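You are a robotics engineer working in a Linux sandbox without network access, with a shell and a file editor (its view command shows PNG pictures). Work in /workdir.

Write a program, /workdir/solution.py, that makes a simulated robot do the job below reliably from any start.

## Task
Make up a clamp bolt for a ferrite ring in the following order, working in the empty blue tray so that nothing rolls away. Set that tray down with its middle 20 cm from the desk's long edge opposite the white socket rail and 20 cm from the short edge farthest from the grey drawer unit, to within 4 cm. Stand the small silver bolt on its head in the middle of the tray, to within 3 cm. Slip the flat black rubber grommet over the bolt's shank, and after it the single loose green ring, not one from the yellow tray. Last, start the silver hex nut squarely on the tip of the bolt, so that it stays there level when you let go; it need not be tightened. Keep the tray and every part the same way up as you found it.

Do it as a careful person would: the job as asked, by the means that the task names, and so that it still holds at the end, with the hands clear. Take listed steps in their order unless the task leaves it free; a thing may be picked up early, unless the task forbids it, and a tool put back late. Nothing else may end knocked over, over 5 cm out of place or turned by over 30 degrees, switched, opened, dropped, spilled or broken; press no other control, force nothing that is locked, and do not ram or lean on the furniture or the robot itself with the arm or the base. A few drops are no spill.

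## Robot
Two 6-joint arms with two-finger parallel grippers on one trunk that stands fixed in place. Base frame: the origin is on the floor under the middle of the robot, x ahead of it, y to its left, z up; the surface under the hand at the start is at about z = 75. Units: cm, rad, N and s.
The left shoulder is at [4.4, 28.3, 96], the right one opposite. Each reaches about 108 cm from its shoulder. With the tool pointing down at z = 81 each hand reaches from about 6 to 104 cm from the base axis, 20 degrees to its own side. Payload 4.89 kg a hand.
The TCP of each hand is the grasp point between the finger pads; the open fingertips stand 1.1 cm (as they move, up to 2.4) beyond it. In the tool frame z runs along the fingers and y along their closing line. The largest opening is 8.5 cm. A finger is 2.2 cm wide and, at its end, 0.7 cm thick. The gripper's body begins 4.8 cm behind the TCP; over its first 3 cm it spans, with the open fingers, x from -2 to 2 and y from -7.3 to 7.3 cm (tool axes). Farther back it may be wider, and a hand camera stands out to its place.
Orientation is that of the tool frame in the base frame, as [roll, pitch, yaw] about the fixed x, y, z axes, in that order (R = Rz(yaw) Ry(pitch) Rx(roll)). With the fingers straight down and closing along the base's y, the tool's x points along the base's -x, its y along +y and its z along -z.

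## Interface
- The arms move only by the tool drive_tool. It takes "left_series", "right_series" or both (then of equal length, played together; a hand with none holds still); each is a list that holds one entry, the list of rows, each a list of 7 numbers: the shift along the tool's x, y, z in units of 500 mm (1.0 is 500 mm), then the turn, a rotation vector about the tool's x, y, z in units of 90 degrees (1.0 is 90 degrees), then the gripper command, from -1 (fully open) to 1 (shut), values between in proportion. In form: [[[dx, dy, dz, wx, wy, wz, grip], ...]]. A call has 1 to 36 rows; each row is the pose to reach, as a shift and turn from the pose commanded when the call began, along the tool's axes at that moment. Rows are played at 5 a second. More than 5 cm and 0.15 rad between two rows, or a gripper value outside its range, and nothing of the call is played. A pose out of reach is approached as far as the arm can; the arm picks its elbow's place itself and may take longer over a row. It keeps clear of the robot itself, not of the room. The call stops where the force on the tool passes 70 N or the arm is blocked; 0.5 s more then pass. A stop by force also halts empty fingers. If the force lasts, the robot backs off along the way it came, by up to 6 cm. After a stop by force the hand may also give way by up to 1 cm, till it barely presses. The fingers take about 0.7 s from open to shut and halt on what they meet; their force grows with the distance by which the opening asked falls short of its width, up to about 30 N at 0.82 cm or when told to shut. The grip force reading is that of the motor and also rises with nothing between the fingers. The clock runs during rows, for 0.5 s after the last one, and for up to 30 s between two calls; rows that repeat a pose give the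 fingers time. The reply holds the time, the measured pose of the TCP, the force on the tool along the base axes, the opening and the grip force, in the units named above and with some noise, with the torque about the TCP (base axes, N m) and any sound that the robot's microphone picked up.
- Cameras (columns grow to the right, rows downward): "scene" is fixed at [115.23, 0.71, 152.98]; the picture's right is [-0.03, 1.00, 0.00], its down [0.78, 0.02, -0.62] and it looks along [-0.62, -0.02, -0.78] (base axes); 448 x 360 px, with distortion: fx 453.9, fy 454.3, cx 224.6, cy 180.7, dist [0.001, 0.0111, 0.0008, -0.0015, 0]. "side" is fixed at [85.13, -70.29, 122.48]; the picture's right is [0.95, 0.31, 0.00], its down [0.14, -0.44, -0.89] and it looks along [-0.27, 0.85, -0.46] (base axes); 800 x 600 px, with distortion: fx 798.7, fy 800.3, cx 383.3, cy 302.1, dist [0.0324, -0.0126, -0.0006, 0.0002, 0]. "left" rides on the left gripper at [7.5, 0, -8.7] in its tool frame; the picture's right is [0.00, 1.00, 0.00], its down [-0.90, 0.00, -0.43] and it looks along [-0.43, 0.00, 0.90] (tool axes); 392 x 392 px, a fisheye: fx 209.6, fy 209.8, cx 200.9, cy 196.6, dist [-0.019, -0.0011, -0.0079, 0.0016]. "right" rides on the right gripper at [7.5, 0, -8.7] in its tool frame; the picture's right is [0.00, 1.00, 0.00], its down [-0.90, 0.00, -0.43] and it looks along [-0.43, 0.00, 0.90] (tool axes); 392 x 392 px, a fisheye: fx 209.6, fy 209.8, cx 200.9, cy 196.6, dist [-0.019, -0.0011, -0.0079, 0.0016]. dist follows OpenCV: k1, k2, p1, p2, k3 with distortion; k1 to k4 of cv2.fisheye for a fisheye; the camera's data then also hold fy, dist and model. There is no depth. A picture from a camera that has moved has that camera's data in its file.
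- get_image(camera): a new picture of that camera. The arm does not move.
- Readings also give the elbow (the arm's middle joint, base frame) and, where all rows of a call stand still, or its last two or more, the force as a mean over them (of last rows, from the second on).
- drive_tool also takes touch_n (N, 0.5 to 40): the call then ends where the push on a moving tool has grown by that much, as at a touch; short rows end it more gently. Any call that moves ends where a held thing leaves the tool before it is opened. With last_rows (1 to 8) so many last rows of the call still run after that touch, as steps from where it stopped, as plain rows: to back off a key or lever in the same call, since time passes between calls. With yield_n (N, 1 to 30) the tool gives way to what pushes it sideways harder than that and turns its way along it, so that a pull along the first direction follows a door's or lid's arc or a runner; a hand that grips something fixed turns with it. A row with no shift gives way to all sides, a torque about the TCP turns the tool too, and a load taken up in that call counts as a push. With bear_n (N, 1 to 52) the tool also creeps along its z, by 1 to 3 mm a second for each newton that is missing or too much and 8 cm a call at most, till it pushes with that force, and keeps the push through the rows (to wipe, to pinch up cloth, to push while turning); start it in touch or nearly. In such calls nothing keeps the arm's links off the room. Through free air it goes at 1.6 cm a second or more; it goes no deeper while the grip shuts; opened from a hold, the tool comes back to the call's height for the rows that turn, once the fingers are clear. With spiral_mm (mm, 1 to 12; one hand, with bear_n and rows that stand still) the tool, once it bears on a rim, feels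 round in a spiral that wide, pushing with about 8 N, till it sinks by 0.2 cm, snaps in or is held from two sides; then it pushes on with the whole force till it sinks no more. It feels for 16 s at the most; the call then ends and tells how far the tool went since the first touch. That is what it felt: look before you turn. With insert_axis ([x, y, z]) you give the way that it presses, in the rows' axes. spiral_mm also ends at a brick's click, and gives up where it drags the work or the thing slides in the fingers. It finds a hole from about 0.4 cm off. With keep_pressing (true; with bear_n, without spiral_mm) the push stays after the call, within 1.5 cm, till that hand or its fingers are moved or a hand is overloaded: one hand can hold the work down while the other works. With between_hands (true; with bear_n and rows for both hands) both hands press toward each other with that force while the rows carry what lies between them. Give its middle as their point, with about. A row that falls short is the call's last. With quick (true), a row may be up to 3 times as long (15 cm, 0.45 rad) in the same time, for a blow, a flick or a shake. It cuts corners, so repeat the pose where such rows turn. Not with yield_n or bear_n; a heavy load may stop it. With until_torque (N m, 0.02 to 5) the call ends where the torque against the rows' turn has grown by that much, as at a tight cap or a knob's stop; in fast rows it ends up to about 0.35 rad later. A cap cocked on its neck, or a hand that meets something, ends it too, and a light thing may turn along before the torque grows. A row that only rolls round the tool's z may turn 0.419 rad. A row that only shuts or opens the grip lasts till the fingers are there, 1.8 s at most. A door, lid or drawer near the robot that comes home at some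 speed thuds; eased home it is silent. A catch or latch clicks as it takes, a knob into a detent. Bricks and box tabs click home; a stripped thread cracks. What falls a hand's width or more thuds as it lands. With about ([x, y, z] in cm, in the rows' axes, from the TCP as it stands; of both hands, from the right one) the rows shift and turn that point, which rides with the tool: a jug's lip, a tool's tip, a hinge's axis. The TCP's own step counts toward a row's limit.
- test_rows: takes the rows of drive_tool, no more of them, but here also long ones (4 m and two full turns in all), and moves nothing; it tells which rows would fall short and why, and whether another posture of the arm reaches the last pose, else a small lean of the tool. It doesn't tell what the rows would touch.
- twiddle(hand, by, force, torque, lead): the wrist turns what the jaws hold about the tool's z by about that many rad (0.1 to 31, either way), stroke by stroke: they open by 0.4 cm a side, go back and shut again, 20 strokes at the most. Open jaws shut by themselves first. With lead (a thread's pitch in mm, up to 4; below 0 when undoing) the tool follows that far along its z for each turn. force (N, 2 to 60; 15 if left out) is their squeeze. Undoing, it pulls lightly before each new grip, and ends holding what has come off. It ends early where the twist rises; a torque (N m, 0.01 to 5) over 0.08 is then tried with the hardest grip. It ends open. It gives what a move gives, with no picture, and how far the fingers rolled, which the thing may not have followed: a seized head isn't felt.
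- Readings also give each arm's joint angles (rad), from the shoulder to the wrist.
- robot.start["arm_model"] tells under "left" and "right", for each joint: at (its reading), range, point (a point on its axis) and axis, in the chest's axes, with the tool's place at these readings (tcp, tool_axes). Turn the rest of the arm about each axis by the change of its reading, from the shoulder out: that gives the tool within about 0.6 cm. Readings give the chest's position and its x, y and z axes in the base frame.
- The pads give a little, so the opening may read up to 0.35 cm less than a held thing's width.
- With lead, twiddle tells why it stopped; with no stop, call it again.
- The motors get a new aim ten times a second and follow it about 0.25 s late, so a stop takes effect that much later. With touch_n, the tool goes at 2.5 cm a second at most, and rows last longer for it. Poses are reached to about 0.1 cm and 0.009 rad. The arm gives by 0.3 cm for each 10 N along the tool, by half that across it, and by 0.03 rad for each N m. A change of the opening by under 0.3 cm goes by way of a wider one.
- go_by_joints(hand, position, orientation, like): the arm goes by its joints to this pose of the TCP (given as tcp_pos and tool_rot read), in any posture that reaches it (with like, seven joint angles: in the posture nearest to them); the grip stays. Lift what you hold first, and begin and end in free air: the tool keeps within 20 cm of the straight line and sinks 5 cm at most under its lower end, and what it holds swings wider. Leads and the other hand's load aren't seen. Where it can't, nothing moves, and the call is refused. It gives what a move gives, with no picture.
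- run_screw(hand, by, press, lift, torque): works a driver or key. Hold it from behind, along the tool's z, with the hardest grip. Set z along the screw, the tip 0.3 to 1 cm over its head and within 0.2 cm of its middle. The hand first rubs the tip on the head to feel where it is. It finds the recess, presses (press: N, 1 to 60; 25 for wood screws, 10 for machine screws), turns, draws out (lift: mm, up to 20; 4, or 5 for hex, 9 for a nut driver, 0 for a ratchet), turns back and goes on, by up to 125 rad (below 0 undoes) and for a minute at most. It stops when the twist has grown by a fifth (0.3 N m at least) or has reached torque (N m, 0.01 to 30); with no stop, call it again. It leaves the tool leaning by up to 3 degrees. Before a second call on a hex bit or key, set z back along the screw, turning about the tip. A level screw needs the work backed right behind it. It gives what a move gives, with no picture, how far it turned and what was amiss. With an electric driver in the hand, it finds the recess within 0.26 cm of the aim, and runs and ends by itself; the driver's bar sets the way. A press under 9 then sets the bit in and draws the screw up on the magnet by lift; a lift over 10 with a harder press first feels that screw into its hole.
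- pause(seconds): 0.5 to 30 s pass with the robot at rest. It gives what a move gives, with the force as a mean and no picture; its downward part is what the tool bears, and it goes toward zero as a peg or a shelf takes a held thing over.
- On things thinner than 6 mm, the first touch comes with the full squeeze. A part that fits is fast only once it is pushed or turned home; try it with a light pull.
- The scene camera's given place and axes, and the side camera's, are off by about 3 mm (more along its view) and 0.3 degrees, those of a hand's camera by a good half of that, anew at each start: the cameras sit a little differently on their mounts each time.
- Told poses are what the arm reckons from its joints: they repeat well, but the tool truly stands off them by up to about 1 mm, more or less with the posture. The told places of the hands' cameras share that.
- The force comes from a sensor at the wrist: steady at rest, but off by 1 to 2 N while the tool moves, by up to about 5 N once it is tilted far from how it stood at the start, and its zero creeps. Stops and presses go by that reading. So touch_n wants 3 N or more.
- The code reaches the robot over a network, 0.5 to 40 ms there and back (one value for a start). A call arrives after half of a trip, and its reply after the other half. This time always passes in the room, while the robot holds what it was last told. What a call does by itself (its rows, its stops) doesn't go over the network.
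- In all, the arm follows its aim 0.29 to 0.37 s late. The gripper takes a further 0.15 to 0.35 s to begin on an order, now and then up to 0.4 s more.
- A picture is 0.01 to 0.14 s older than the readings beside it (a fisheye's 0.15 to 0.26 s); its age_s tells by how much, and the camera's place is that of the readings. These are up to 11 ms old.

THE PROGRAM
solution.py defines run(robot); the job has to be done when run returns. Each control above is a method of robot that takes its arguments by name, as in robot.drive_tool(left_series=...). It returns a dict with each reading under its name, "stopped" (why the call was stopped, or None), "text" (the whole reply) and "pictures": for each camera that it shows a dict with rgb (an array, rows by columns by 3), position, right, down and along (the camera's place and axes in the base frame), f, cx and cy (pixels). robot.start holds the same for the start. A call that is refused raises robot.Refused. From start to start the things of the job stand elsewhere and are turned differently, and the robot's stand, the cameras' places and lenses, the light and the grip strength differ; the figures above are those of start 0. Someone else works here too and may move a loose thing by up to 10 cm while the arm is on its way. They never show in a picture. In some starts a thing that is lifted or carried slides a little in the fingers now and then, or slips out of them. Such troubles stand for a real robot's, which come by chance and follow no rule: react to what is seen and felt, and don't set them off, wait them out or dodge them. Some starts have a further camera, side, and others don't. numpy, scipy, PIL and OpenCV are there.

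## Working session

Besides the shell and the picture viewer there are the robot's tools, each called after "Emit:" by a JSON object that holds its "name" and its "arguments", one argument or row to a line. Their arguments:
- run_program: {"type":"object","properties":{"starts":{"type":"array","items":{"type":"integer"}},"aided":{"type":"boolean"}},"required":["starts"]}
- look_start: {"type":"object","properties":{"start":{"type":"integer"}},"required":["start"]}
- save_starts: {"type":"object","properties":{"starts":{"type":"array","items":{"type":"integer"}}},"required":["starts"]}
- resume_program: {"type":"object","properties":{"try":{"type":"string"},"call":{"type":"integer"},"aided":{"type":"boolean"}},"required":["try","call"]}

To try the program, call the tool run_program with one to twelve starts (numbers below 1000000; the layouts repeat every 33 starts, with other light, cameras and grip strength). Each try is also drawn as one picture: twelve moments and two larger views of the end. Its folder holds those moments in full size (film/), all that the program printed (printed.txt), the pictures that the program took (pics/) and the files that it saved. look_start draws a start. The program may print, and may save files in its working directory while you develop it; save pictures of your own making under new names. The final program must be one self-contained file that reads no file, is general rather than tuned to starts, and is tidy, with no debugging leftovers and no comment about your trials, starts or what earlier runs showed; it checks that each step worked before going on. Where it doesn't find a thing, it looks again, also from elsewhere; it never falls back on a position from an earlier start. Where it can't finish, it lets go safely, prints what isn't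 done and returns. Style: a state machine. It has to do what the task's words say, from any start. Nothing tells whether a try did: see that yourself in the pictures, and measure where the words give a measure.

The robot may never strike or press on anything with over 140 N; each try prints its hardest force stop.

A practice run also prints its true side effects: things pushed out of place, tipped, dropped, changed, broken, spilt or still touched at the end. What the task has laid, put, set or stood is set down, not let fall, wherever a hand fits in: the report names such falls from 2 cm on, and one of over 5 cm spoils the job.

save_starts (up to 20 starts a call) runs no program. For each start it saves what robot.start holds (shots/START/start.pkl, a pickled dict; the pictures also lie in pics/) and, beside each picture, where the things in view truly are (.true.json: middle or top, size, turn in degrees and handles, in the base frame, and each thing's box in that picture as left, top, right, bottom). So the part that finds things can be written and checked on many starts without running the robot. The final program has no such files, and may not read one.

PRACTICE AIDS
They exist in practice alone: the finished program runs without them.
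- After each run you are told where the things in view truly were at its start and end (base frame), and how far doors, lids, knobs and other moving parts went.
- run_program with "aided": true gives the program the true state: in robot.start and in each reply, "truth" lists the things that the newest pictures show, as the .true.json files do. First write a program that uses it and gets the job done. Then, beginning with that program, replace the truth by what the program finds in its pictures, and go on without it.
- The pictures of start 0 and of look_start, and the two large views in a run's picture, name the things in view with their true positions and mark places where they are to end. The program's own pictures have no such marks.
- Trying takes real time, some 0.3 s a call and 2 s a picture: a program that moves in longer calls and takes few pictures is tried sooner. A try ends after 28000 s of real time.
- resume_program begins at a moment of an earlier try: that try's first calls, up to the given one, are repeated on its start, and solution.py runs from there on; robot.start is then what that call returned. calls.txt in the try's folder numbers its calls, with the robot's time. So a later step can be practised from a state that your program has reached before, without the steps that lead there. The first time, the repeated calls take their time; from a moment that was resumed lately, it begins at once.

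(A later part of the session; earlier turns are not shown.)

```bash
cd /workdir; cat src/a_head.py src/b_view.py src/c_spots.py
```

```text
"""Make up a clamp bolt in the blue tray: tray, bolt, grommet, ferrite ring, nut.

Things are found with the hand cameras by fitting their known shapes to the pictures.
Lengths are in cm and angles in rad, in the robot's base frame.
"""
from collections import Counter
from copy import copy
from dataclasses import dataclass, replace
from enum import Enum, auto
from itertools import product

import cv2
import numpy as np
from numpy.lib.stride_tricks import sliding_window_view
from scipy.optimize import least_squares
from scipy.spatial.transform import Rotation

DESK_Z = 75.0
DESK_SIZE = np.array([80.0, 160.0])
TRAY_GOAL = np.array([20.0, 20.0])  # from the desk's corner away from the rail and the drawers
TRAY_HALF = np.array([7.5, 5.5])
TRAY_HEIGHT = 2.2
TRAY_SKIN = 0.2
TRAY_FLOOR = DESK_Z + TRAY_SKIN

FULL_OPENING = 8.5
FINGER_HALF = 1.1
FINGER_THICK = 1.3  # at the height of the tray's rim
HOVER = 3.4  # this far above the ground the fingers clear the tray's rim and the stack
RAISING_TILTS = -0.95, 0.5  # of the hand, as it takes up a fallen bolt and as it stands it on its head


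@dataclass(frozen=True)
class Prism:
    """An upright piece of a part: round, six-sided, or a box that spans a stretch along the part's yaw."""

    sides: int
    radius: float  # half its width
    hole: float
    foot: float
    top: float
    span: tuple = (0.0, 0.0)

    def corners(self, yaw):
        around = 1.16 * self.radius * unit(yaw + np.arange(12) * np.pi / 6).T
        if self.sides == 4:
            around = turned(list(product(self.span, (-self.radius, self.radius))), yaw)
        return np.vstack([at(around, self.foot), at(around, self.top)])

    def outside(self, xy, yaw):
        """How far these points are outside its wall."""
        if self.sides == 0:
            return np.hypot(xy[..., 0], xy[..., 1]) - self.radius
        if self.sides == 4:
            along, across = (xy @ np.float32(unit(yaw + a)) for a in (0, np.pi / 2))
            return np.maximum(np.maximum(self.span[0] - along, along - self.span[1]), np.abs(across) - self.radius)
        return np.max([np.abs(xy @ np.float32(unit(yaw + (k + 0.5) * np.pi / 3))) for k in range(3)], 0) - self.radius


SHAPES = {
    "bolt": (Prism(6, 0.5, 0.0, 0.0, 0.4), Prism(0, 0.3, 0.0, 0.4, 2.0)),
    "grommet": (Prism(0, 0.8, 0.41, 0.0, 0.5),),
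    "ring": (Prism(0, 1.13, 0.73, 0.0, 1.0),),
    "nut": (Prism(6, 0.5, 0.26, 0.0, 0.5),),
    "spacer": (Prism(6, 0.4, 0.18, 0.0, 1.0),),
    "fallen bolt": (Prism(4, 0.52, 0.0, 0.25, 0.75, (-1.0, -0.6)), Prism(4, 0.33, 0.0, 0.75, 0.98, (-0.95, -0.55)),
                    Prism(4, 0.29, 0.0, 0.25, 0.5, (-0.6, 1.0)), Prism(4, 0.15, 0.0, 0.5, 0.66, (-0.6, 1.0))),
}
COLOURS = {"bolt": "silver", "grommet": "black", "ring": "green", "nut": "silver", "fallen bolt": "silver"}
# How each is handled: (width between the pads, height of the fingertips above its foot, height of carrying).
GRIPS = {
    "tray": (0.2, 0.8, 3.0),
    "bolt": (0.58, 0.6, 3.3),
    "grommet": (1.56, 0.12, 2.7),
    "ring": (2.35, 0.3, 3.0),
    "nut": (1.0, 0.12, 2.7),
    "fallen bolt": (1.08, 0.08, 2.9),
}
# The turns of the hand, in degrees, at which a part is gripped one after the other to centre it.
GRIP_TURNS = {"bolt": (0, 90), "grommet": (0, 90, 0), "ring": (0,), "nut": (0, 60, 120)}
# The finished stack from the bottom up, with the height of each foot above the tray's floor.
SEATS = {"bolt": 0.0, "grommet": 0.4, "ring": 0.9, "nut": 2.0}
LEAST_GAIN = 0.2  # a part is on the stack if it explains this share of what the stack without it leaves unexplained


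class Setback(Exception):
    """A step did not work."""


def wrap(angle, period=2 * np.pi):
    return (angle + period / 2) % period - period / 2


def unit(angle):
    return np.array([np.cos(angle), np.sin(angle)])


def turned(xy, angle):
    c, s = unit(angle)
    return np.asarray(xy) @ np.array([[c, s], [-s, c]])


def at(xy, z):
    xy = np.asarray(xy, float)
    return np.concatenate([xy, np.full(xy.shape[:-1] + (1,), z)], -1)


def apart(a, b):
    return float(np.linalg.norm(np.subtract(a, b)))


def fingertip(opening):
    """How far the fingers reach beyond the TCP."""
    return np.interp(opening, [2.3, 3.5, 5.0, FULL_OPENING], [2.42, 2.32, 2.11, 1.1])


def light(rgb):
    return (np.float32(rgb) / 255) ** 1.4


class View:
    """One picture of a hand camera, with the pose and the opening of that hand."""

    def __init__(self, picture, tcp, axes, opening, bias=(0.0, 0.0, 0.0)):
        self.rgb = np.ascontiguousarray(picture["rgb"], np.uint8)
        self.eye = np.array(picture["position"], float) - axes @ bias
        u, _, vt = np.linalg.svd(np.array([picture[k] for k in ("right", "down", "along")], float))
        self.frame = u @ vt
        self.focal = np.array([picture["f"], picture.get("fy", picture["f"])])
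        self.centre = np.array([picture["cx"], picture["cy"]])
        self.lens = np.append(np.array(picture.get("dist", np.zeros(4)))[3::-1], 1.0)
        self.tcp, self.axes, self.opening = tcp, axes, opening
        self.painted = np.zeros(self.rgb.shape[:2], np.uint8)

    def without(self, points):
        """This view with the thing that spans these points painted over."""
        view, hull = copy(self), np.zeros_like(self.painted)
        cv2.fillConvexPoly(hull, cv2.convexHull(np.int32(self.project(points).round())), 1)
        view.painted = cv2.dilate(hull, np.ones((5, 5), np.uint8))
        surroundings = cv2.medianBlur(cv2.inpaint(self.rgb, view.painted, 3, cv2.INPAINT_TELEA), 61)
        view.rgb = np.where(view.painted[..., None], surroundings, self.rgb)
        return view

    def hues(self):
        """This view without its light and shade."""
        view = copy(self)
        view.rgb = np.uint8(np.clip(self.rgb - self.rgb.mean(-1, keepdims=True) + 128, 0, 255))
        return view

    def palette(self, point):
        """Weights for colours that discount the hues in which the ground around a point varies, as wood does."""
        crop = cv2.getRectSubPix(self.rgb, (71, 71), tuple(self.project(point).tolist()))
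        usual = grain = (light(crop) - light(cv2.medianBlur(crop, 51))).reshape(-1, 3)
        for _ in range(4):
            spread, hues = np.linalg.eigh(np.cov(usual.T) + 2e-5 * np.eye(3))
            usual = grain[((grain @ hues) ** 2 / spread).sum(1) < 9]
        return np.float32(hues * np.sqrt((spread[0] + 2e-4) / (spread + 2e-4))).T

    def project(self, points):
        q = (points - self.eye) @ self.frame.T
        r = np.hypot(q[..., 0], q[..., 1]) + 1e-9
        angle = np.minimum(np.arctan2(r, q[..., 2]), 1.5)
        return q[..., :2] * (angle * np.polyval(self.lens, angle**2) / r)[..., None] * self.focal + self.centre

    def rays(self, pixels):
        m = (pixels - self.centre) / self.focal
        r = np.hypot(m[..., 0], m[..., 1]) + 1e-9
        angle = r
        for _ in range(5):
            angle = r / np.polyval(self.lens, angle**2)
        return np.concatenate([m * (np.sin(angle) / r)[..., None], np.cos(angle)[..., None]], -1) @ self.frame

    def ground(self, pixels, z):
        """Where the rays of these pixels meet the level z."""
        rays = self.rays(pixels)
        return self.eye[:2] + rays[..., :2] / rays[..., 2:] * (z - self.eye[2])

    def shows(self, points):
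        """Whether these points are in the picture and not behind the gripper."""
        uv = self.project(points)
        size = np.array(self.rgb.shape[1::-1])
        inside = np.all((uv > 1) & (uv < size - 2), -1)
        inside &= np.linalg.norm(uv - self.centre, axis=-1) < 0.54 * size[0]
        eye, d = (self.eye - self.tcp) @ self.axes, (points - self.eye) @ self.axes
        per_x = d[..., 1:] / np.maximum(-d[..., :1], 1e-6)
        front, back, body = (eye[1:] + per_x * (eye[0] - x) for x in (FINGER_HALF, -FINGER_HALF, 2.0))
        past_tips = (front[..., 1] > fingertip(self.opening) + 0.5) | (d[..., 0] >= 0)
        between = (np.abs(back[..., 0]) < self.opening / 2) & (body[..., 1] > -3.3)
        return inside & (past_tips | between)

    def from_above(self, low, high, z, cell):
        """The level z between two corners, as an image indexed by [x, y]: (colours, seen, places)."""
        xy = np.stack(np.meshgrid(*(np.arange(a, b, cell) for a, b in zip(low, high)), indexing="ij"), -1)
        uv = self.project(at(xy, z)).astype(np.float32)
        return cv2.remap(self.rgb, uv, None, cv2.INTER_LINEAR), self.shows(at(xy, z)), xy


def blur(image, sigma):
    return cv2.GaussianBlur(np.asarray(image, np.float32), (0, 0), sigma)


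@dataclass(frozen=True)
class Spot:
    """Something small that stands out in one picture."""

    xy: np.ndarray
    colour: str  # None if it can't be told
    weight: float  # 1 for a clear spot with nothing around it


def find_spots(view, region):
    """The spots that a picture shows in a region, and all places there that are not plain ground."""
    cell, span = 0.15, 1.1 * (view.eye[2] - DESK_Z) + 4
    rgb, seen, xy = view.from_above(view.eye[:2] - span, view.eye[:2] + span, DESK_Z + 0.4, cell)
    seen &= region(xy)
    desk = seen & (np.linalg.norm(xy - view.eye[:2], axis=-1) < span)
    if desk.sum() < 2000:
        return [], np.zeros((0, 2))
    rgb[~seen] = np.median(rgb[desk], 0)
    colour, ground = blur(rgb, 0.8) + 20, np.float32(cv2.medianBlur(rgb, 31)) + 20
    contrast = np.log(colour / ground)
    usual = contrast[desk]
    for _ in range(3):
        whiten = np.linalg.inv(np.linalg.cholesky(np.cov(usual.T) + 2e-5 * np.eye(3))).T
        usual = usual[((usual @ whiten) ** 2).sum(-1) < 12]
    odd = np.float32(((contrast @ whiten) ** 2).sum(-1) * seen)
    energy = np.sqrt(blur(odd, 0.25 / cell))
    r = np.hypot(*np.mgrid[-22:23, -22:23]) * cell
    collar = np.float32((r > 2.0) & (r < 3.3))
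    seen = cv2.erode(np.uint8(seen), np.ones((7, 7), np.uint8)) > 0
    crowding = cv2.filter2D(np.float32(seen & (energy > 4)), -1, collar) / (cv2.filter2D(np.float32(seen), -1, collar) + 1)
    spots = []
    for i, j in np.argwhere((energy == cv2.dilate(energy, np.uint8(r < 2.0))) & (energy > 3.5) & desk & seen):
        near = np.linalg.norm(xy - xy[i, j], axis=-1) < 2.0
        share = np.maximum(odd[near] - 0.3 * energy[i, j] ** 2, 0)
        share /= share.sum()
        red, green, blue = tint = share @ colour[near]
        if green > 1.06 * max(red, blue):
            name = "green"
        elif tint.mean() < 0.62 * ground[i, j].mean():
            name = "black"
        else:
            name = "silver" if max(red / blue, blue / red) < 1.1 * ground[i, j, 0] / ground[i, j, 2] else "other"
        middle = np.round(share @ np.argwhere(near)).astype(int)
        weight = min(energy[i, j] / 8, 1) * np.exp(-crowding[tuple(middle)] / 0.15)
        spots.append(Spot(share @ xy[near], name, float(weight)))
    return spots, xy[desk & seen & (energy > 6)]
```

```bash
cd /workdir; cat src/d_match.py src/e_big.py
```

```text
@dataclass(frozen=True)
class Part:
    kind: str
    xy: np.ndarray
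    z: float = DESK_Z  # the level that it stands on
    yaw: float = 0.0  # where a corner of its hexagon points, or the tip of a fallen bolt
    match: float = 0.0  # the share of the picture's detail that its shape explains

    @property
    def corners(self):
        return np.vstack([prism.corners(self.yaw) for prism in SHAPES[self.kind]]) + at(self.xy, self.z)


class Patch:
    """The bit of a picture around some parts. It explains the pixels by the parts' faces,
    each of whatever colour suits best, so that only their outlines count and not the light."""

    FINE = 2

    def __init__(self, view, parts, margin=3):
        self.view = view
        corners = np.vstack([part.corners for part in parts])
        outline = view.project(corners)
        self.low = np.floor(outline.min(0)).astype(int) - margin - 2
        self.size = np.ceil(outline.max(0)).astype(int) + margin + 3 - self.low
        steps = [low + (np.arange(n * self.FINE) + 0.5) / self.FINE - 0.5 for low, n in zip(self.low, self.size)]
        rays = view.rays(np.stack(np.meshgrid(*steps), -1))
        self.slopes = np.float32(rays[..., :2] / np.minimum(rays[..., 2:], -0.05))
        self.grain = 1.2 * apart(corners.mean(0), view.eye) / view.focal[0] / self.FINE
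        hull = np.zeros(self.size[::-1], np.uint8)
        cv2.fillConvexPoly(hull, cv2.convexHull(np.int32(np.round(outline - self.low))), 1)
        self.grid = np.stack(np.meshgrid(*map(np.arange, self.size)), -1) + self.low
        self.mask = cv2.distanceTransform(1 - hull, cv2.DIST_L2, 3) <= margin - 0.5
        self.palette = view.palette(corners.mean(0))
        clear = self.mask & (cv2.remap(view.painted, np.float32(self.grid), None, cv2.INTER_NEAREST) == 0)
        if clear.sum() > self.mask.sum() / 2:
            self.mask = clear
        self.u, self.v = np.meshgrid(*(np.linspace(-1, 1, n, dtype=np.float32) for n in self.size))
        self.ground = [np.ones_like(self.u), self.u, self.v, self.u**2, self.v**2, self.u * self.v]

    def disc(self, part, radius):
        """The pixels within this radius of the middle of a part's top."""
        return np.linalg.norm(self.view.ground(self.grid, part.corners[:, 2].max()) - part.xy, axis=-1) < radius

    def pixels(self, spread=0):
        """The colours under the mask, for each shift of it by up to spread pixels."""
        size = self.size + 2 * spread
        middle = self.low - spread + (size - 1) / 2
        crop = cv2.getRectSubPix(self.view.rgb, tuple(size.tolist()), tuple(middle.tolist()), patchType=cv2.CV_32F)
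        return sliding_window_view(light(crop) @ self.palette.T, self.mask.shape, (0, 1))[..., self.mask]

    def faces(self, parts, softness):
        """How much of each pixel each face takes up, found by slicing the parts from the top down."""
        slices = []
        for i, part in enumerate(parts):
            for j, prism in enumerate(SHAPES[part.kind]):
                for z in np.linspace(prism.top, prism.foot, int((prism.top - prism.foot) / 0.18) + 2):
                    slices.append((z, (i, j), part, prism))
        covered, faces = np.zeros(self.slopes.shape[:2], np.float32), {}
        for z, key, part, prism in sorted(slices, key=lambda s: -s[0] - s[2].z):
            xy = self.slopes * np.float32(part.z + z - self.view.eye[2]) + np.float32(self.view.eye[:2] - part.xy)
            radius, depth = np.hypot(xy[..., 0], xy[..., 1]), -prism.outside(xy, part.yaw)
            if prism.hole:
                depth = np.minimum(depth, radius - prism.hole)
            new = np.maximum(np.clip(depth / self.grain + 0.5, 0, 1) - covered, 0)
            covered += new
            bore = (radius < (prism.radius + prism.hole) / 2) & (prism.hole > 0)
            shares = {"top": new} if z == prism.top else {"wall": new * ~bore, "bore": new * bore}
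            if z == prism.foot:
                shares["through"] = (1 - covered) * bore
            for name, share in shares.items():
                if prism.hole or name in ("top", "wall"):
                    faces[*key, name] = faces.get((*key, name), 0) + share
        faces["rest"] = 1 - covered
        size = tuple(self.size.tolist())
        return {k: cv2.resize(blur(f, softness * self.FINE), size, interpolation=cv2.INTER_AREA) for k, f in faces.items()}

    def basis(self, parts, softness=1.0):
        faces = self.faces(parts, softness)
        rest = faces.pop("rest")
        columns = [rest * g for g in self.ground]
        for (_, _, name), share in faces.items():
            columns += [share * g for g in self.ground[:{"top": 3, "wall": 2}.get(name, 1)]]
        return np.stack([c[self.mask] for c in columns], 1).astype(float)

    @staticmethod
    def left_over(pixels, basis):
        gram = basis.T @ basis + 1e-3 * np.eye(basis.shape[1])
        return pixels - pixels @ basis @ np.linalg.solve(gram, basis.T)

    def share_explained(self, pixels, parts, softness=1.0):
        plain = np.stack([g[self.mask] for g in self.ground], 1).astype(float)
        noise = 3e-5 * (self.palette**2).sum() * self.mask.sum()
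        miss, detail = ((self.left_over(pixels, b) ** 2).sum((-1, -2)) + noise for b in (self.basis(parts, softness), plain))
        return 1 - miss / detail


def search(view, parts, within):
    """Shift the parts together, by up to so many cm, and turn the first, to where they suit the picture best."""
    lead = parts[0]
    place = at(lead.xy, lead.z + 0.4)
    spread = int(np.ceil(within * view.focal[0] / apart(place, view.eye)))
    yaws = lead.yaw + np.arange({0: 1, 4: 18, 6: 3}[SHAPES[lead.kind][0].sides]) * np.pi / 9
    trials = [[replace(lead, yaw=yaw), *parts[1:]] for yaw in yaws]
    patch = Patch(view, sum(trials, []))
    pixels = patch.pixels(spread)
    scores = np.array([patch.share_explained(pixels, trial) for trial in trials])
    k, dv, du = np.unravel_index(scores.argmax(), scores.shape)
    shift = view.ground(view.project(place) + [du - spread, dv - spread], place[2]) - lead.xy
    return [replace(p, xy=p.xy + shift, match=float(scores.max())) for p in trials[k]]


def refine(view, parts):
    """Fit place and turn to a fraction of a pixel: of the last part, and of those under it as one."""
    patch = Patch(view, parts)
    pixels = patch.pixels()[0, 0]

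    def moved(q):
        steps = [q[1:4]] * (len(parts) - 1) + [q[-3:]]
        return [replace(p, xy=p.xy + d[:2], yaw=p.yaw + 2 * d[2]) for p, d in zip(parts, steps)]

    def miss(q):
        return np.append(patch.left_over(pixels, patch.basis(moved(q), 1 + 2 * q[0])), 0.02 * q)

    def slopes(q):
        here = miss(q)
        return np.stack([(miss(q + 0.004 * e) - here) / 0.004 for e in np.eye(len(q))], 1)

    limit = np.array([0.3] + [0.4] * 3 * len(parts[:2]))
    q = least_squares(miss, 0 * limit, slopes, (-limit, limit), x_scale=0.05, xtol=3e-3, ftol=1e-3, max_nfev=12).x
    match = float(patch.share_explained(pixels, moved(q), 1 + 2 * q[0]))
    return [replace(p, match=match) for p in moved(q)]


def colours(view, part):
    """The colour of a part's top faces and that of its surroundings."""
    patch = Patch(view, [part], 4)
    patch.palette = np.eye(3)
    faces, pixels = patch.faces([part], 1.0), patch.pixels()[0, 0] ** (1 / 1.4)
    top = sum(share for key, share in faces.items() if key[-1] == "top")
    return [pixels @ w / (w.sum() + 1e-9) + 0.02 for w in (top[patch.mask] ** 4, faces["rest"][patch.mask] ** 4)]


def colour_suits(view, part):
    top, rest = colours(view, part)
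    red, green, blue = top
    brassy, greenish = (green - blue) / (green + blue), green > 1.08 * max(red, blue)
    if part.kind == "ring":
        in_yellow_tray = rest[1] > max(0.8 * rest[0], 1.7 * rest[2])
        return greenish and not in_yellow_tray
    if part.kind == "grommet":
        return top.mean() < min(0.62 * rest.mean(), 0.5) and top.max() < 1.6 * top.min() and not greenish
    if part.kind == "spacer":
        return brassy > 0.025 and green < 1.02 * red < 1.5 * green
    if part.kind == "fallen bolt":  # it mirrors what is around it
        return not greenish
    return brassy < 0.07 and top.max() < 1.33 * top.min() and top.mean() > 0.55 * rest.mean()


def identify(view, xy, z, kinds):
    """The kind of part that a spot is likeliest to be. Only what has plain ground around it counts."""
    fits = []
    for kind in kinds:
        part, = search(view, [Part(kind, np.array(xy, float), z)], 1.0)
        if part.match > 0.3 and colour_suits(view, part):
            part, = refine(view, [part])
            wide = Patch(view, [part], 10 if z == DESK_Z else 6)
            fits.append(replace(part, match=float(wide.share_explained(wide.pixels()[0, 0], [part]))))
    best = max(fits, key=lambda p: p.match, default=None)
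    return best if best and best.match > (0.63 if COLOURS.get(best.kind) == "silver" else 0.45) else None


def gain(patch, parts, fewer):
    """How much of what the fewer parts leave unexplained is explained by these."""
    pixels = patch.pixels()[0, 0]
    return float(1 - (1 - patch.share_explained(pixels, parts)) / (1 - patch.share_explained(pixels, fewer)))


def polish(part, score, steps):
    """Shift and turn a part by ever smaller steps to where it scores best."""
    for step in steps:
        part = max((replace(part, xy=part.xy + step * np.array(d)) for d in product((0, -1, 1), repeat=2)), key=score)
        if part.kind == "nut":
            part = max((replace(part, yaw=part.yaw + 2.6 * step * k) for k in (0, -1, 1, 2)), key=score)
    return part


def find_ring(view, ring, nut):
    """The ring near this place, or None. It is sought by its hue, and fitted by its outer edges."""
    hues = view.hues()
    ring, = search(hues, [ring], 1.2)
    red, green, blue = colours(hues, ring)[0]
    if ring.match < 0.5 or green < 1.03 * max(red, blue):
        return None
    patch = Patch(view, [ring], 6)
    for steps in ((0.2, 0.1), (0.1, 0.05, 0.025)):
        patch.mask = patch.disc(ring, 1.6) & ~patch.disc(ring, 0.85) & ~patch.disc(replace(nut, xy=ring.xy), 0.75)
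        ring = polish(ring, lambda part: patch.share_explained(patch.pixels()[0, 0], [part]), steps)
    return ring


def find_tip(view, bolt, ring):
    """The bolt, by the end of it that shines in the ring's dark bore."""
    patch = Patch(view, [ring])
    patch.mask = patch.disc(ring, 0.66)
    pixels = patch.pixels()[0, 0]

    def score(part):
        faces = patch.faces([part, ring], 1.0)
        tip, shank, rim = faces[0, 1, "top"], faces[0, 1, "wall"], faces[1, 0, "top"]
        columns = [patch.ground[0], tip, rim, *(shank * g for g in patch.ground[:4])]
        return -(patch.left_over(pixels, np.stack([c[patch.mask] for c in columns], 1).astype(float)) ** 2).sum()

    bolt = max((replace(bolt, xy=ring.xy + 0.1 * np.array(d)) for d in product(range(-3, 4), repeat=2)), key=score)
    return polish(bolt, score, (0.05, 0.025, 0.012))


def find_nut(view, stack, nut):
    """The nut wherever on top of the stack it suits best, with its gain as the match."""
    ring = stack[-1]
    nuts = [replace(nut, xy=ring.xy + 0.2 * np.array(d)) for d in product(range(-5, 6), repeat=2) if np.hypot(*d) < 5.2]
    patch = Patch(view, [*nuts, ring])

    def score(part):
        return patch.share_explained(patch.pixels()[0, 0], [*stack, part])

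    patch.mask = patch.disc(ring, 1.0)
    nut = max(nuts, key=score)
    patch.mask |= patch.disc(nut, 0.72)
    nut = polish(nut, score, (0.1, 0.05, 0.025, 0.012))
    return replace(nut, match=gain(patch, [*stack, nut], stack))


def upper_stack(view, xy):
    """The stack around a ring that a picture shows near a place. The nut's gain tells whether that is there."""
    bolt, grommet, ring, nut = (Part(kind, xy, TRAY_FLOOR + seat) for kind, seat in SEATS.items())
    ring = find_ring(view, ring, nut)
    if not ring:
        return []
    bolt = find_tip(view, bolt, ring)
    stack = [bolt, replace(grommet, xy=bolt.xy), ring]
    return [*stack, find_nut(view, stack, nut)]


def lower_stack(view, xy):
    """The bolt that a picture shows near a place, and the grommet, whose gain tells whether that is there."""
    parts = [Part(kind, xy, TRAY_FLOOR + SEATS[kind]) for kind in ("bolt", "grommet")]
    one, two = (refine(view, search(view, parts[:count], 1.2)) for count in (1, 2))
    grommet = replace(two[1], match=gain(Patch(view, one + two, 2), two, one))
    bolt = two[0] if grommet.match > LEAST_GAIN else one[0]
    return [bolt, grommet] if bolt.match > 0.6 else []


def read_stack(views, xy, within):
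    """The parts that two opposite views show stacked near a place, and how far apart the views put them."""
    for read in (upper_stack, lower_stack):
        first, second = (read(view, xy) for view in views)
        if first and second and apart(first[-2].xy, second[-2].xy) < within:
            stack = [replace(a, xy=(a.xy + b.xy) / 2, match=min(a.match, b.match)) for a, b in zip(first, second)]
            return stack if stack[-1].match > LEAST_GAIN else stack[:-1], second[-2].xy - first[-2].xy
    return [], None


@dataclass(frozen=True)
class Frame:
    """A place and a turn on the desk: the desk's near corner, or the tray's middle."""

    xy: np.ndarray
    yaw: float

    def local(self, xy):
        return turned(xy - self.xy, -self.yaw)

    def place(self, local):
        return self.xy + turned(local, self.yaw)


def find_corner(view):
    """The desk's corner that points at the robot, with the desk in its first quadrant."""
    cell, edge = 0.4, 70
    rgb, seen, xy = view.from_above(view.eye[:2] - 50, view.eye[:2] + 50, DESK_Z, cell)
    red, green, _ = np.moveaxis(blur(rgb, 1.0) + 20, -1, 0)
    wood = np.where(seen, np.clip((red - green) / (red + green), -0.05, 0.15), np.nan).astype(np.float32)
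    best = 0.0, None
    for yaw in np.radians(np.arange(-90, 0, 1.0)):
        grid = Frame(view.eye[:2], yaw).place(xy - view.eye[:2])
        index = np.float32((grid - xy[0, 0]) / cell)
        upright = cv2.remap(wood, index[..., 1], index[..., 0], cv2.INTER_LINEAR, borderValue=np.nan)
        steps = [np.nan_to_num(np.roll(upright, -2, axis) - np.roll(upright, 2, axis)) for axis in (0, 1)]
        steps = np.tanh(np.array(steps) / 0.05)
        score = np.minimum(cv2.blur(steps[0], (edge, 3), anchor=(0, 1)), cv2.blur(steps[1], (3, edge), anchor=(1, 0)))
        if score.max() > best[0]:
            best = score.max(), Frame(grid.reshape(-1, 2)[score.argmax()], yaw)
    if best[0] < 0.45:
        return None
    local = best[1].local(xy)
    quadrants = [seen & np.all(np.abs(local - middle) < 6, -1) for middle in ((8, 8), (8, -8), (-8, 8), (-8, -8))]
    desk, *floor = [np.median(wood[q]) for q in quadrants if q.any()]
    return best[1] if len(floor) >= 2 and desk > max(floor) + 0.03 else None


def blue_footprint(view):
    """What looks blue both at the level of the tray's rim and at that of its foot: (blue, seen, places)."""
    blue = seen = True
    for z in (DESK_Z, DESK_Z + TRAY_HEIGHT):
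        rgb, shown, xy = view.from_above(view.eye[:2] - 32, view.eye[:2] + 32, z, 0.1)
        red, green, b = np.moveaxis(np.float32(rgb) + 8, -1, 0)
        blue, seen = blue & shown & (b > 1.25 * red) & (b > 1.1 * green), seen & shown
    return blue, seen, xy


def tray_is_there(view, tray):
    blue, seen, xy = blue_footprint(view)
    beyond = (np.abs(tray.local(xy)) - TRAY_HALF).max(-1)
    inside, outside = seen & (beyond < -0.7), seen & (beyond > 0.7) & (beyond < 2.5)
    return (inside & ~blue).sum() <= 0.25 * inside.sum() and (outside & blue).sum() <= 0.1 * outside.sum()


def blue_patches(view):
    """Broad blue things as (area, Frame, size), the largest first."""
    blue, _, xy = blue_footprint(view)
    disc = cv2.getStructuringElement(cv2.MORPH_ELLIPSE, (21, 21))
    blue = cv2.morphologyEx(np.uint8(blue), cv2.MORPH_CLOSE, np.ones((5, 5), np.uint8))
    blue, patches = cv2.morphologyEx(blue, cv2.MORPH_OPEN, disc), []
    for outline in cv2.findContours(blue, cv2.RETR_EXTERNAL, cv2.CHAIN_APPROX_NONE)[0]:
        middle, size, angle = cv2.minAreaRect(np.float32(xy[outline[:, 0, 1], outline[:, 0, 0]]))
        frame = Frame(np.array(middle), np.radians(angle + 90 * (size[0] < size[1])))
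        patches.append((cv2.contourArea(outline) / 100, frame, np.sort(size)[::-1]))
    return sorted(patches, key=lambda p: -p[0])


def find_tray(view):
    for area, frame, size in blue_patches(view):
        if np.all(np.abs(size - 2 * TRAY_HALF) < 0.8) and area > 0.8 * size.prod():
            return frame
    return None
```

```bash
cd /workdir; cat src/f_arm.py; sed -n 1,250p src/g_job.py
```

```text
@dataclass(frozen=True)
class Pose:
    """The fingers point down and close across the heading; a tilt leans them along the heading."""

    pos: np.ndarray
    heading: float
    tilt: float = 0.0

    @property
    def axes(self):
        (c, s), (ct, st) = unit(self.heading), unit(self.tilt)
        return np.array([[-ct * c, -s, st * c], [-ct * s, c, st * s], [-st, 0.0, -ct]])

    def shifted(self, xy=(0.0, 0.0), z=0.0):
        return replace(self, pos=self.pos + at(xy, z))

    @staticmethod
    def putting(offset, place, heading, tilt=0.0):
        """The pose that puts a point, given in the tool frame, at a place."""
        return Pose(place - Pose(place, heading, tilt).axes @ offset, heading, tilt)

    @staticmethod
    def gripping(xy, z, heading, tilt, opening):
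        """The pose that has the fingers around xy with their lowest, rounded, corner at z."""
        radius, side = 0.4, np.clip(tilt / 0.1, -1, 1)
        pose = Pose.putting([0.45 * side, 0, fingertip(opening) - radius], at(xy, z + radius), heading, tilt)
        return pose.shifted(z=(FINGER_HALF - radius - 0.45) * abs(np.sin(tilt)))


def turn_between(axes, other):
    return Rotation.from_matrix(axes.T @ other).as_rotvec()


class Arm:
    """One arm with its gripper and its camera."""

    def __init__(self, robot, name):
        self.robot, self.name = robot, name
        model, chest = robot.start["arm_model"][name], np.array(robot.start["chest position"])
        point, axis = np.array(model["point"]), np.array(model["axis"])
        self.base = chest + point[0]
        self.length = sum(np.linalg.norm(np.cross(point[b] - point[a], axis[1])) for a, b in ((1, 3), (3, 4)))
        self.sidestep = (point[5] - point[0]) @ axis[1]
        self.link = abs((point[6] - point[5]) @ axis[5])
        self.hand = abs((model["tcp"] - point[5]) @ axis[6])
        self.asked = FULL_OPENING
        self.load = None  # the opening on the thing that is held
        self.bias = np.zeros(3)  # how far off its camera is told to be, in the tool frame
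        self.read(robot.start)
        self.camera = self.in_hand(robot.start["pictures"][name]["position"])

    def read(self, reply, place=None, frame=None):
        """The arm scatters about its aim. Rows count from that aim, so pose and frame follow the readings only in part."""
        self.tcp = np.array(reply[f"{self.name}_tcp_pos"], float)
        self.axes = Rotation.from_euler("xyz", reply[f"{self.name}_tool_rot"]).as_matrix()
        self.opening = reply[f"{self.name}_width"]
        if place is None or reply["stopped"] or apart(place, self.tcp) > 0.2:
            place, frame = self.tcp, self.axes
        self.frame = frame = frame @ Rotation.from_rotvec(0.3 * turn_between(frame, self.axes)).as_matrix()
        heading, tilt = np.arctan2(-frame[0, 1], frame[1, 1]), np.arctan2(-frame[2, 0], -frame[2, 2])
        self.pose = Pose(place + 0.3 * (self.tcp - place), heading, tilt)

    def in_hand(self, point):
        return (point - self.tcp) @ self.axes

    def wrist(self, pose):
        return pose.pos - self.hand * pose.axes[:, 2] - self.base

    def bearing(self, wrist):
        """The heading of the plane in which the arm bends."""
        return np.arctan2(wrist[1], wrist[0]) - np.arcsin(np.clip(self.sidestep / np.hypot(*wrist[:2]), -1, 1))

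    def strain(self, pose):
        """How awkward a pose is for this arm: infinite if out of reach."""
        wrist, axes = self.wrist(pose), pose.axes
        c, s = unit(self.bearing(wrist))
        x, y, z = axes[:, 2]
        link = np.array([-z * c, -z * s, x * c + y * s])
        link /= np.linalg.norm(link)
        stretch = apart(wrist, self.link * link + self.sidestep * np.array([-s, c, 0])) / self.length
        roll = abs(np.arctan2(axes[:, 1] @ link, -axes[:, 0] @ link))
        return 0.5 * stretch + 0.03 * roll if 0.3 < stretch < 0.97 and roll < 2.8 else np.inf

    def can_roll(self, poses):
        """Whether the wrist gets from each of these headings to the next by the short way."""
        rolls = [wrap(p.heading - self.bearing(self.wrist(p))) for p in poses]
        return max(np.abs(rolls)) < 2.7 and np.all(np.abs(np.diff(rolls)) < np.pi)

    def path(self, goal, step):
        """Poses up to the goal. The wrist goes straight and never rolls through its limit."""
        ends = self.pose, goal
        wrists = [self.wrist(p) for p in ends]
        rolls = [wrap(p.heading - self.bearing(w)) for p, w in zip(ends, wrists)]
        turn = abs(rolls[1] + self.bearing(wrists[1]) - rolls[0] - self.bearing(wrists[0]))
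        lean = abs(goal.tilt - self.pose.tilt)
        length = apart(*wrists) + self.hand * (lean + turn * max(abs(p.tilt) for p in ends))
        count = int(np.ceil(max(length / step, (np.hypot(turn, lean) + 0.3 * apart(*wrists) / 50) / 0.13, 1)))
        first, last = ([*w[:2], p.pos[2], r, p.tilt] for w, p, r in zip(wrists, ends, rolls))
        poses = []
        for *wrist, z, roll, tilt in np.linspace(first, last, count + 1)[1:]:
            heading = self.bearing(wrist) + roll
            poses.append(Pose(at(self.base[:2] + wrist + self.hand * np.sin(tilt) * unit(heading), z), heading, tilt))
        return poses

    def drive(self, places, frames=None, openings=None, **options):
        """Play these rows in one call; tells why the robot stopped it, if it did."""
        frames = frames or [self.frame] * len(places)
        openings = [self.asked] * len(places) if openings is None else openings
        self.asked = openings[-1]
        rows = np.array([
            [*(place - self.pose.pos) @ self.frame / 50, *turn_between(self.frame, frame) / (np.pi / 2),
             1 - 2 * opening / FULL_OPENING]
            for place, frame, opening in zip(places, frames, openings)]).tolist()
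        try:
            reply = self.robot.drive_tool(**{f"{self.name}_series": [rows]}, **options)
        except self.robot.Refused as refusal:
            raise Setback(f"the move was refused: {refusal}") from refusal
        self.read(reply, places[-1], frames[-1])
        if self.load and (self.opening < self.load - min(0.25, 0.6 * self.load) or "left the tool" in str(reply["stopped"])):
            self.load = None
            raise Setback("the load slipped out of the fingers")
        return reply["stopped"]

    def move(self, goal, step=4.5):
        while True:
            poses = self.path(goal, step)
            rows = poses[:33] + poses[:33][-1:] * 3
            stopped = self.drive([p.pos for p in rows], [p.axes for p in rows])
            if stopped or apart(self.pose.pos, rows[-1].pos) > 1.0:
                raise Setback(f"the {self.name} arm did not get there: {stopped or 'out of reach'}")
            if len(poses) <= 33:
                return

    def travel(self, goal, opening=FULL_OPENING):
        """Take the empty hand somewhere, well above the things on the desk."""
        clear = DESK_Z + 8.0
        if self.pose.pos[2] < clear - 1:
            self.move(self.pose.shifted(z=clear - self.pose.pos[2]))
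        self.asked = opening
        if goal.pos[2] < clear - 1:
            self.move(goal.shifted(z=clear - goal.pos[2]))
        self.move(goal)

    def settle(self, goal, offset):
        """Come down to a pose again and again till a point of the load, given in the tool frame, is right in place."""
        for attempt in range(8):
            if attempt:
                self.move(goal.shifted(z=0.3))
            self.move(goal)
            if apart((self.tcp + self.axes @ offset)[:2], (goal.pos + goal.axes @ offset)[:2]) < 0.03:
                return

    def lower(self, z, beyond=0.6):
        """Go slowly straight down to a height, and a little beyond, till something is touched.
        Returns how far above that height the touch was, or None if there was none."""
        height = np.inf
        for _ in range(4):
            depth = self.pose.pos[2] - z + beyond
            depths = np.linspace(0, depth, int(np.clip(depth / 0.06, 1, 36)) + 1)[1:]
            if not self.drive([self.pose.shifted(z=-d).pos for d in depths], touch_n=4):
                return None
            before, height = height, self.tcp[2] - z
            if height < 0.2 or before - height < 0.1:
                break
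        return height

    def close(self, width):
        """Grip a thing of about this width; tells whether that is what the fingers met.
        They close by small steps, as a light part would jump and sit askew if they struck it."""
        steps = np.arange(max(width - 0.6, 0.0), self.asked - 0.3, 0.33)[::-1]
        openings = np.append(np.repeat(steps, 4), [steps[-1]] * 4)[-36:]
        self.drive([self.pose.pos] * len(openings), openings=openings)
        self.load = self.opening if max(width - 0.25, 0.1) < self.opening < width + 0.25 else None
        return self.load is not None

    def release(self, gap=1.0):
        self.asked, self.load = min(self.opening + gap, FULL_OPENING), None
        self.drive([self.pose.pos] * 7)

    def park(self):
        self.travel(Pose(np.array([45.0, 1.25 * self.base[1], DESK_Z + 23]), 0.0))

    def look(self):
        picture = self.robot.get_image(camera=self.name)["pictures"][self.name]
        return View(picture, self.tcp, self.axes, self.opening, self.bias)


HEADINGS = np.radians(np.arange(0, 360, 10))
TILTS = np.array([0.0, -0.1, 0.1, -0.2, 0.2, -0.3, 0.3, -0.4, 0.4, -0.5, 0.5, -0.6])


@dataclass(frozen=True)
class Grip:
    """A way to take hold of a thing."""

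    arm: Arm
    heading: float
    width: float
    tilt: float = 0.0
    along: float = 0.0  # how far the fingers stand off the thing's middle, along the heading
    turns: tuple = (0.0,)  # the hand grips once at each of these turns from the heading

    @property
    def opening(self):
        return max(self.width, 1.0) + 1.2

    def pose(self, xy, z, opening, turn=0.0):
        return Pose.gripping(xy + self.along * unit(self.heading), z, self.heading + turn, self.tilt, opening)

    def poses(self, part):
        poses = [self.pose(part.xy, part.z, self.opening, turn) for turn in self.turns]
        return [*poses, poses[0].shifted(z=6)]

    def room(self, xy, obstacles):
        """The gap between the fingers and the nearest obstacle."""
        lean, gap = TRAY_HEIGHT * np.tan(self.tilt), np.inf
        for turn in np.unique(np.linspace(min(self.turns), max(self.turns), 7)):
            along, across = (turned(obstacles - xy, -self.heading - turn) - [self.along, 0]).T
            past = np.maximum(along - max(-lean, 0), -along - max(lean, 0)) - FINGER_HALF
            aside = np.maximum(np.abs(across) - self.opening / 2 - FINGER_THICK, self.width / 2 - np.abs(across))
            gap = np.hypot(np.maximum(past, 0), np.maximum(aside, 0)).min(initial=gap)
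        return gap

    def hindrance(self, xy, obstacles):
        """How much obstacles are in the way of the fingers and of the camera."""
        along, across = turned(obstacles - xy, -self.heading).T
        hidden = np.any((along > -2.2) & (along < 0) & (np.abs(across) < 0.8))
        room = self.room(xy, obstacles)
        return 2 * max(1.2 - room, 0) ** 2 + 3 * (room < 0.12) + hidden


def ways_to_grip(part):
    """The headings at which a part can be gripped, each with the width that the pads meet."""
    width = GRIPS[part.kind][0]
    if part.kind == "fallen bolt":
        return [(part.yaw + k * np.pi / 2, 2.05 if k % 2 else width) for k in range(4)]
    if part.kind == "nut":  # flats first; a nut that is gripped askew turns itself square
        return [(part.yaw + (k + 0.5) * np.pi / 3, width) for k in range(6)]
    return [(heading, width) for heading in HEADINGS]


def tray_walls(tray):
    steps = np.linspace(-1, 1, 41)
    return tray.place((TRAY_HALF - TRAY_SKIN / 2) * [p for s in steps for p in ((s, -1), (s, 1), (-1, s), (1, s))])


def without_tray(view, tray):
    return view.without(np.vstack([at(tray_walls(tray), DESK_Z + rise) for rise in (0, TRAY_HEIGHT)]))


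@dataclass(frozen=True)
class Hold:
    """Something in the fingers."""

    kind: str
    offset: np.ndarray  # the middle of its foot, in the tool frame
    turn: float = 0.0  # its yaw from the hand's heading


class State(Enum):
    FIND_DESK = auto()
    SURVEY = auto()
    SET_TRAY = auto()
    STAND_BOLT = auto()
    ADD_GROMMET = auto()
    ADD_RING = auto()
    START_NUT = auto()
    TAKE_OFF_NUT = auto()
    INSPECT = auto()
    LET_GO = auto()
    DONE = auto()
    GIVE_UP = auto()


MIDDLE = [(0.0, 0.0)]
ASIDE = [(way * x, 0.0) for way in (-1, 1) for x in (3.7, 3.9, 4.1, 4.3)]  # places in the tray beside the stack
BUILD = [State.STAND_BOLT, State.ADD_GROMMET, State.ADD_RING, State.START_NUT, State.DONE]


class Job:
    """The state machine. Each state's method returns the next state; a Setback leads to LET_GO."""

    TRIES = 10

    def __init__(self, robot):
        self.arms = [Arm(robot, "right"), Arm(robot, "left")]
        self.arm = None  # the one at work
        self.tries = Counter()
        self.corner = None
        self.tray = None  # while it stands at its goal
        self.tray_leads = []
        self.spots = []
        self.stack = []
        self.fitter = None  # the arm that builds the stack
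        self.axis = None  # the bolt's place
        self.hold = None
        self.misses = []  # poses in which something didn't work

    def run(self):
        handlers = {
            State.FIND_DESK: self.find_desk,
            State.SURVEY: self.survey,
            State.SET_TRAY: self.set_tray,
            State.STAND_BOLT: self.stand_bolt,
            State.ADD_GROMMET: lambda: self.mount("grommet"),
            State.ADD_RING: lambda: self.mount("ring"),
            State.START_NUT: lambda: self.mount("nut"),
            State.TAKE_OFF_NUT: self.take_off_nut,
            State.INSPECT: self.inspect,
            State.LET_GO: self.let_go,
        }
        state = State.FIND_DESK
        while state in handlers:
            self.tries[state] += 1
            if self.tries[state] > self.TRIES * (5 if state in (State.INSPECT, State.LET_GO) else 1):
                print(f"Giving up at {state.name}.")
                state = State.GIVE_UP
                break
            try:
                state = handlers[state]()
            except Setback as setback:
                print(f"{state.name}: {setback}")
                state = State.LET_GO
        self.finish(state)

    # Places

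    def on_desk(self, xy):
        local = self.corner.local(xy)
        return np.all((local > 0) & (local < DESK_SIZE), -1)

    def in_tray(self, xy, inset=0.3):
        return np.all(np.abs(self.tray.local(xy)) < TRAY_HALF - inset, -1)

    def level(self, xy):
        return TRAY_FLOOR if self.tray and self.in_tray(xy, 0.0) else DESK_Z

    def within_reach(self, xy):
        return min(apart(xy, arm.base[:2]) for arm in self.arms) < 104

    def fixtures(self):
        """The outlines of the tray and of the stack."""
        return np.vstack([tray_walls(self.tray), *(part.corners[:, :2] for part in self.stack)])

    def use(self, arm):
        if arm is not self.arm:
            for other in [self.arm] if self.arm else self.arms:
                if other is not arm:
                    other.park()
            self.arm = arm

    def easiest(self, options, needed=True):
        """Of options (cost, arm, poses, result), the result of the cheapest whose poses are all within reach.
        What hasn't worked from one side is rather tried from another."""
        best, choice = np.inf, None
        for cost, arm, poses, result in options:
            cost += 0.1 * (arm is not self.arm)
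            if cost < best:
                heading, xy = poses[0].heading, poses[0].pos[:2]
                cost += max(arm.strain(p) for p in poses) + 0.02 * abs(wrap(heading - arm.pose.heading))
                cost += 0.25 * sum(apart(xy, m.pos[:2]) < 5 and abs(wrap(heading - m.heading)) < 0.6 for m in self.misses)
                if cost < best:
                    best, choice = cost, result
        if needed and choice is None:
            raise Setback("it is out of reach")
        return choice

    # Looking

    def look_at(self, xy, distance, slants, headings=HEADINGS):
        """A picture in which this place is at one of these slants from the way that the fingers point."""
        def options():
            for tilt, slant, heading, arm in product(TILTS, slants, headings, self.arms):
                ray = distance * np.array([-np.sin(slant), 0, np.cos(slant)])
                pose = Pose.putting(arm.camera + ray, at(xy, DESK_Z), heading, tilt)
                yield abs(tilt) + 0.7 * max(tilt, 0) + 0.3 * (slant < 0), arm, [pose], (arm, pose)

        arm, pose = self.easiest(options())
        self.use(arm)
        arm.travel(pose)
        return arm.look()

    def look_closely(self, xy):
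        """A picture that shows a place a little from the side, and not from behind the tray's wall or the stack."""
        fixture = min(self.fixtures() - xy, key=np.linalg.norm)
        if np.linalg.norm(fixture) < 2.5:
            return self.look_at(xy, 17, [0.35], np.arctan2(*fixture[::-1]) + np.linspace(-0.5, 0.5, 5))
        return self.look_at(xy, 17, [0.35, -0.27])

    def uncluttered(self, view, z):
        """A view of a loose part on this level, with the tray or the stack painted over."""
        if z == DESK_Z:
            return without_tray(view, self.tray)
        return view.without(np.vstack([part.corners for part in self.stack])) if self.stack else view

    def spots_in(self, view):
        """The spots in a view, and the obstacles on the desk."""
        if not self.tray:
            return find_spots(view, self.on_desk)
        outside, obstacles = find_spots(self.uncluttered(view, DESK_Z), self.on_desk)
        inside, _ = find_spots(self.uncluttered(view, TRAY_FLOOR), self.in_tray)
        return [s for s in outside if not self.in_tray(s.xy)] + [replace(s, colour=None) for s in inside], obstacles

    def scan(self, shift=0.0):
        """Look over all of the desk that is within reach."""
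        self.spots, self.tray_leads = [], []
        for row, across in enumerate(np.arange(12.0, DESK_SIZE[0], 20) + shift):
            for along in (np.arange(12.0, DESK_SIZE[1], 21) + shift)[::-1 if row % 2 else 1]:
                xy = self.corner.place([across, along])
                if self.within_reach(xy):
                    view = self.look_at(xy, 28, [0.15])
                    self.spots += self.spots_in(view)[0]
                    self.tray_leads += [(area, frame.xy) for area, frame, _ in blue_patches(view)
                                        if 20 < area < 200 and self.on_desk(frame.xy)]

    def best_lead(self, colour, tried):
        """The place with the clearest spots of this colour, and how clear they are."""
        spots = [s for s in self.spots if s.colour in (colour, None) and self.within_reach(s.xy)
                 and all(apart(s.xy, xy) > 1.2 for xy in tried)]
        scores = [(s.weight / 100 + sum(sorted(t.weight for t in spots if apart(s.xy, t.xy) < 1.3)[-2:]) / 2)
                  * 0.8 ** sum(apart(s.xy, m.pos[:2]) < 1.5 for m in self.misses) for s in spots]
        return (spots[np.argmax(scores)].xy, max(scores)) if spots else (None, 0.0)

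    def locate(self, *kinds):
        """A loose part of one of these kinds and the obstacles around it, from a close look."""
        for least, shift in ((0.55, 0.0), (0.3, 9.0), (0.05, None)):
            tried = []
            for _ in range(7):
                xy, score = self.best_lead(COLOURS[kinds[0]], tried)
                if score < least:
                    break
                view = self.look_closely(xy)
                spots, obstacles = self.spots_in(view)
                self.spots = [s for s in self.spots if apart(s.xy, xy) > 2.5]
                self.spots += [replace(s, weight=1.5 * s.weight) for s in spots if apart(s.xy, xy) < 13]
                seed = min((s.xy for s in spots if apart(s.xy, xy) < 2.0), key=lambda p: apart(p, xy), default=xy)
                z = self.level(seed)
```

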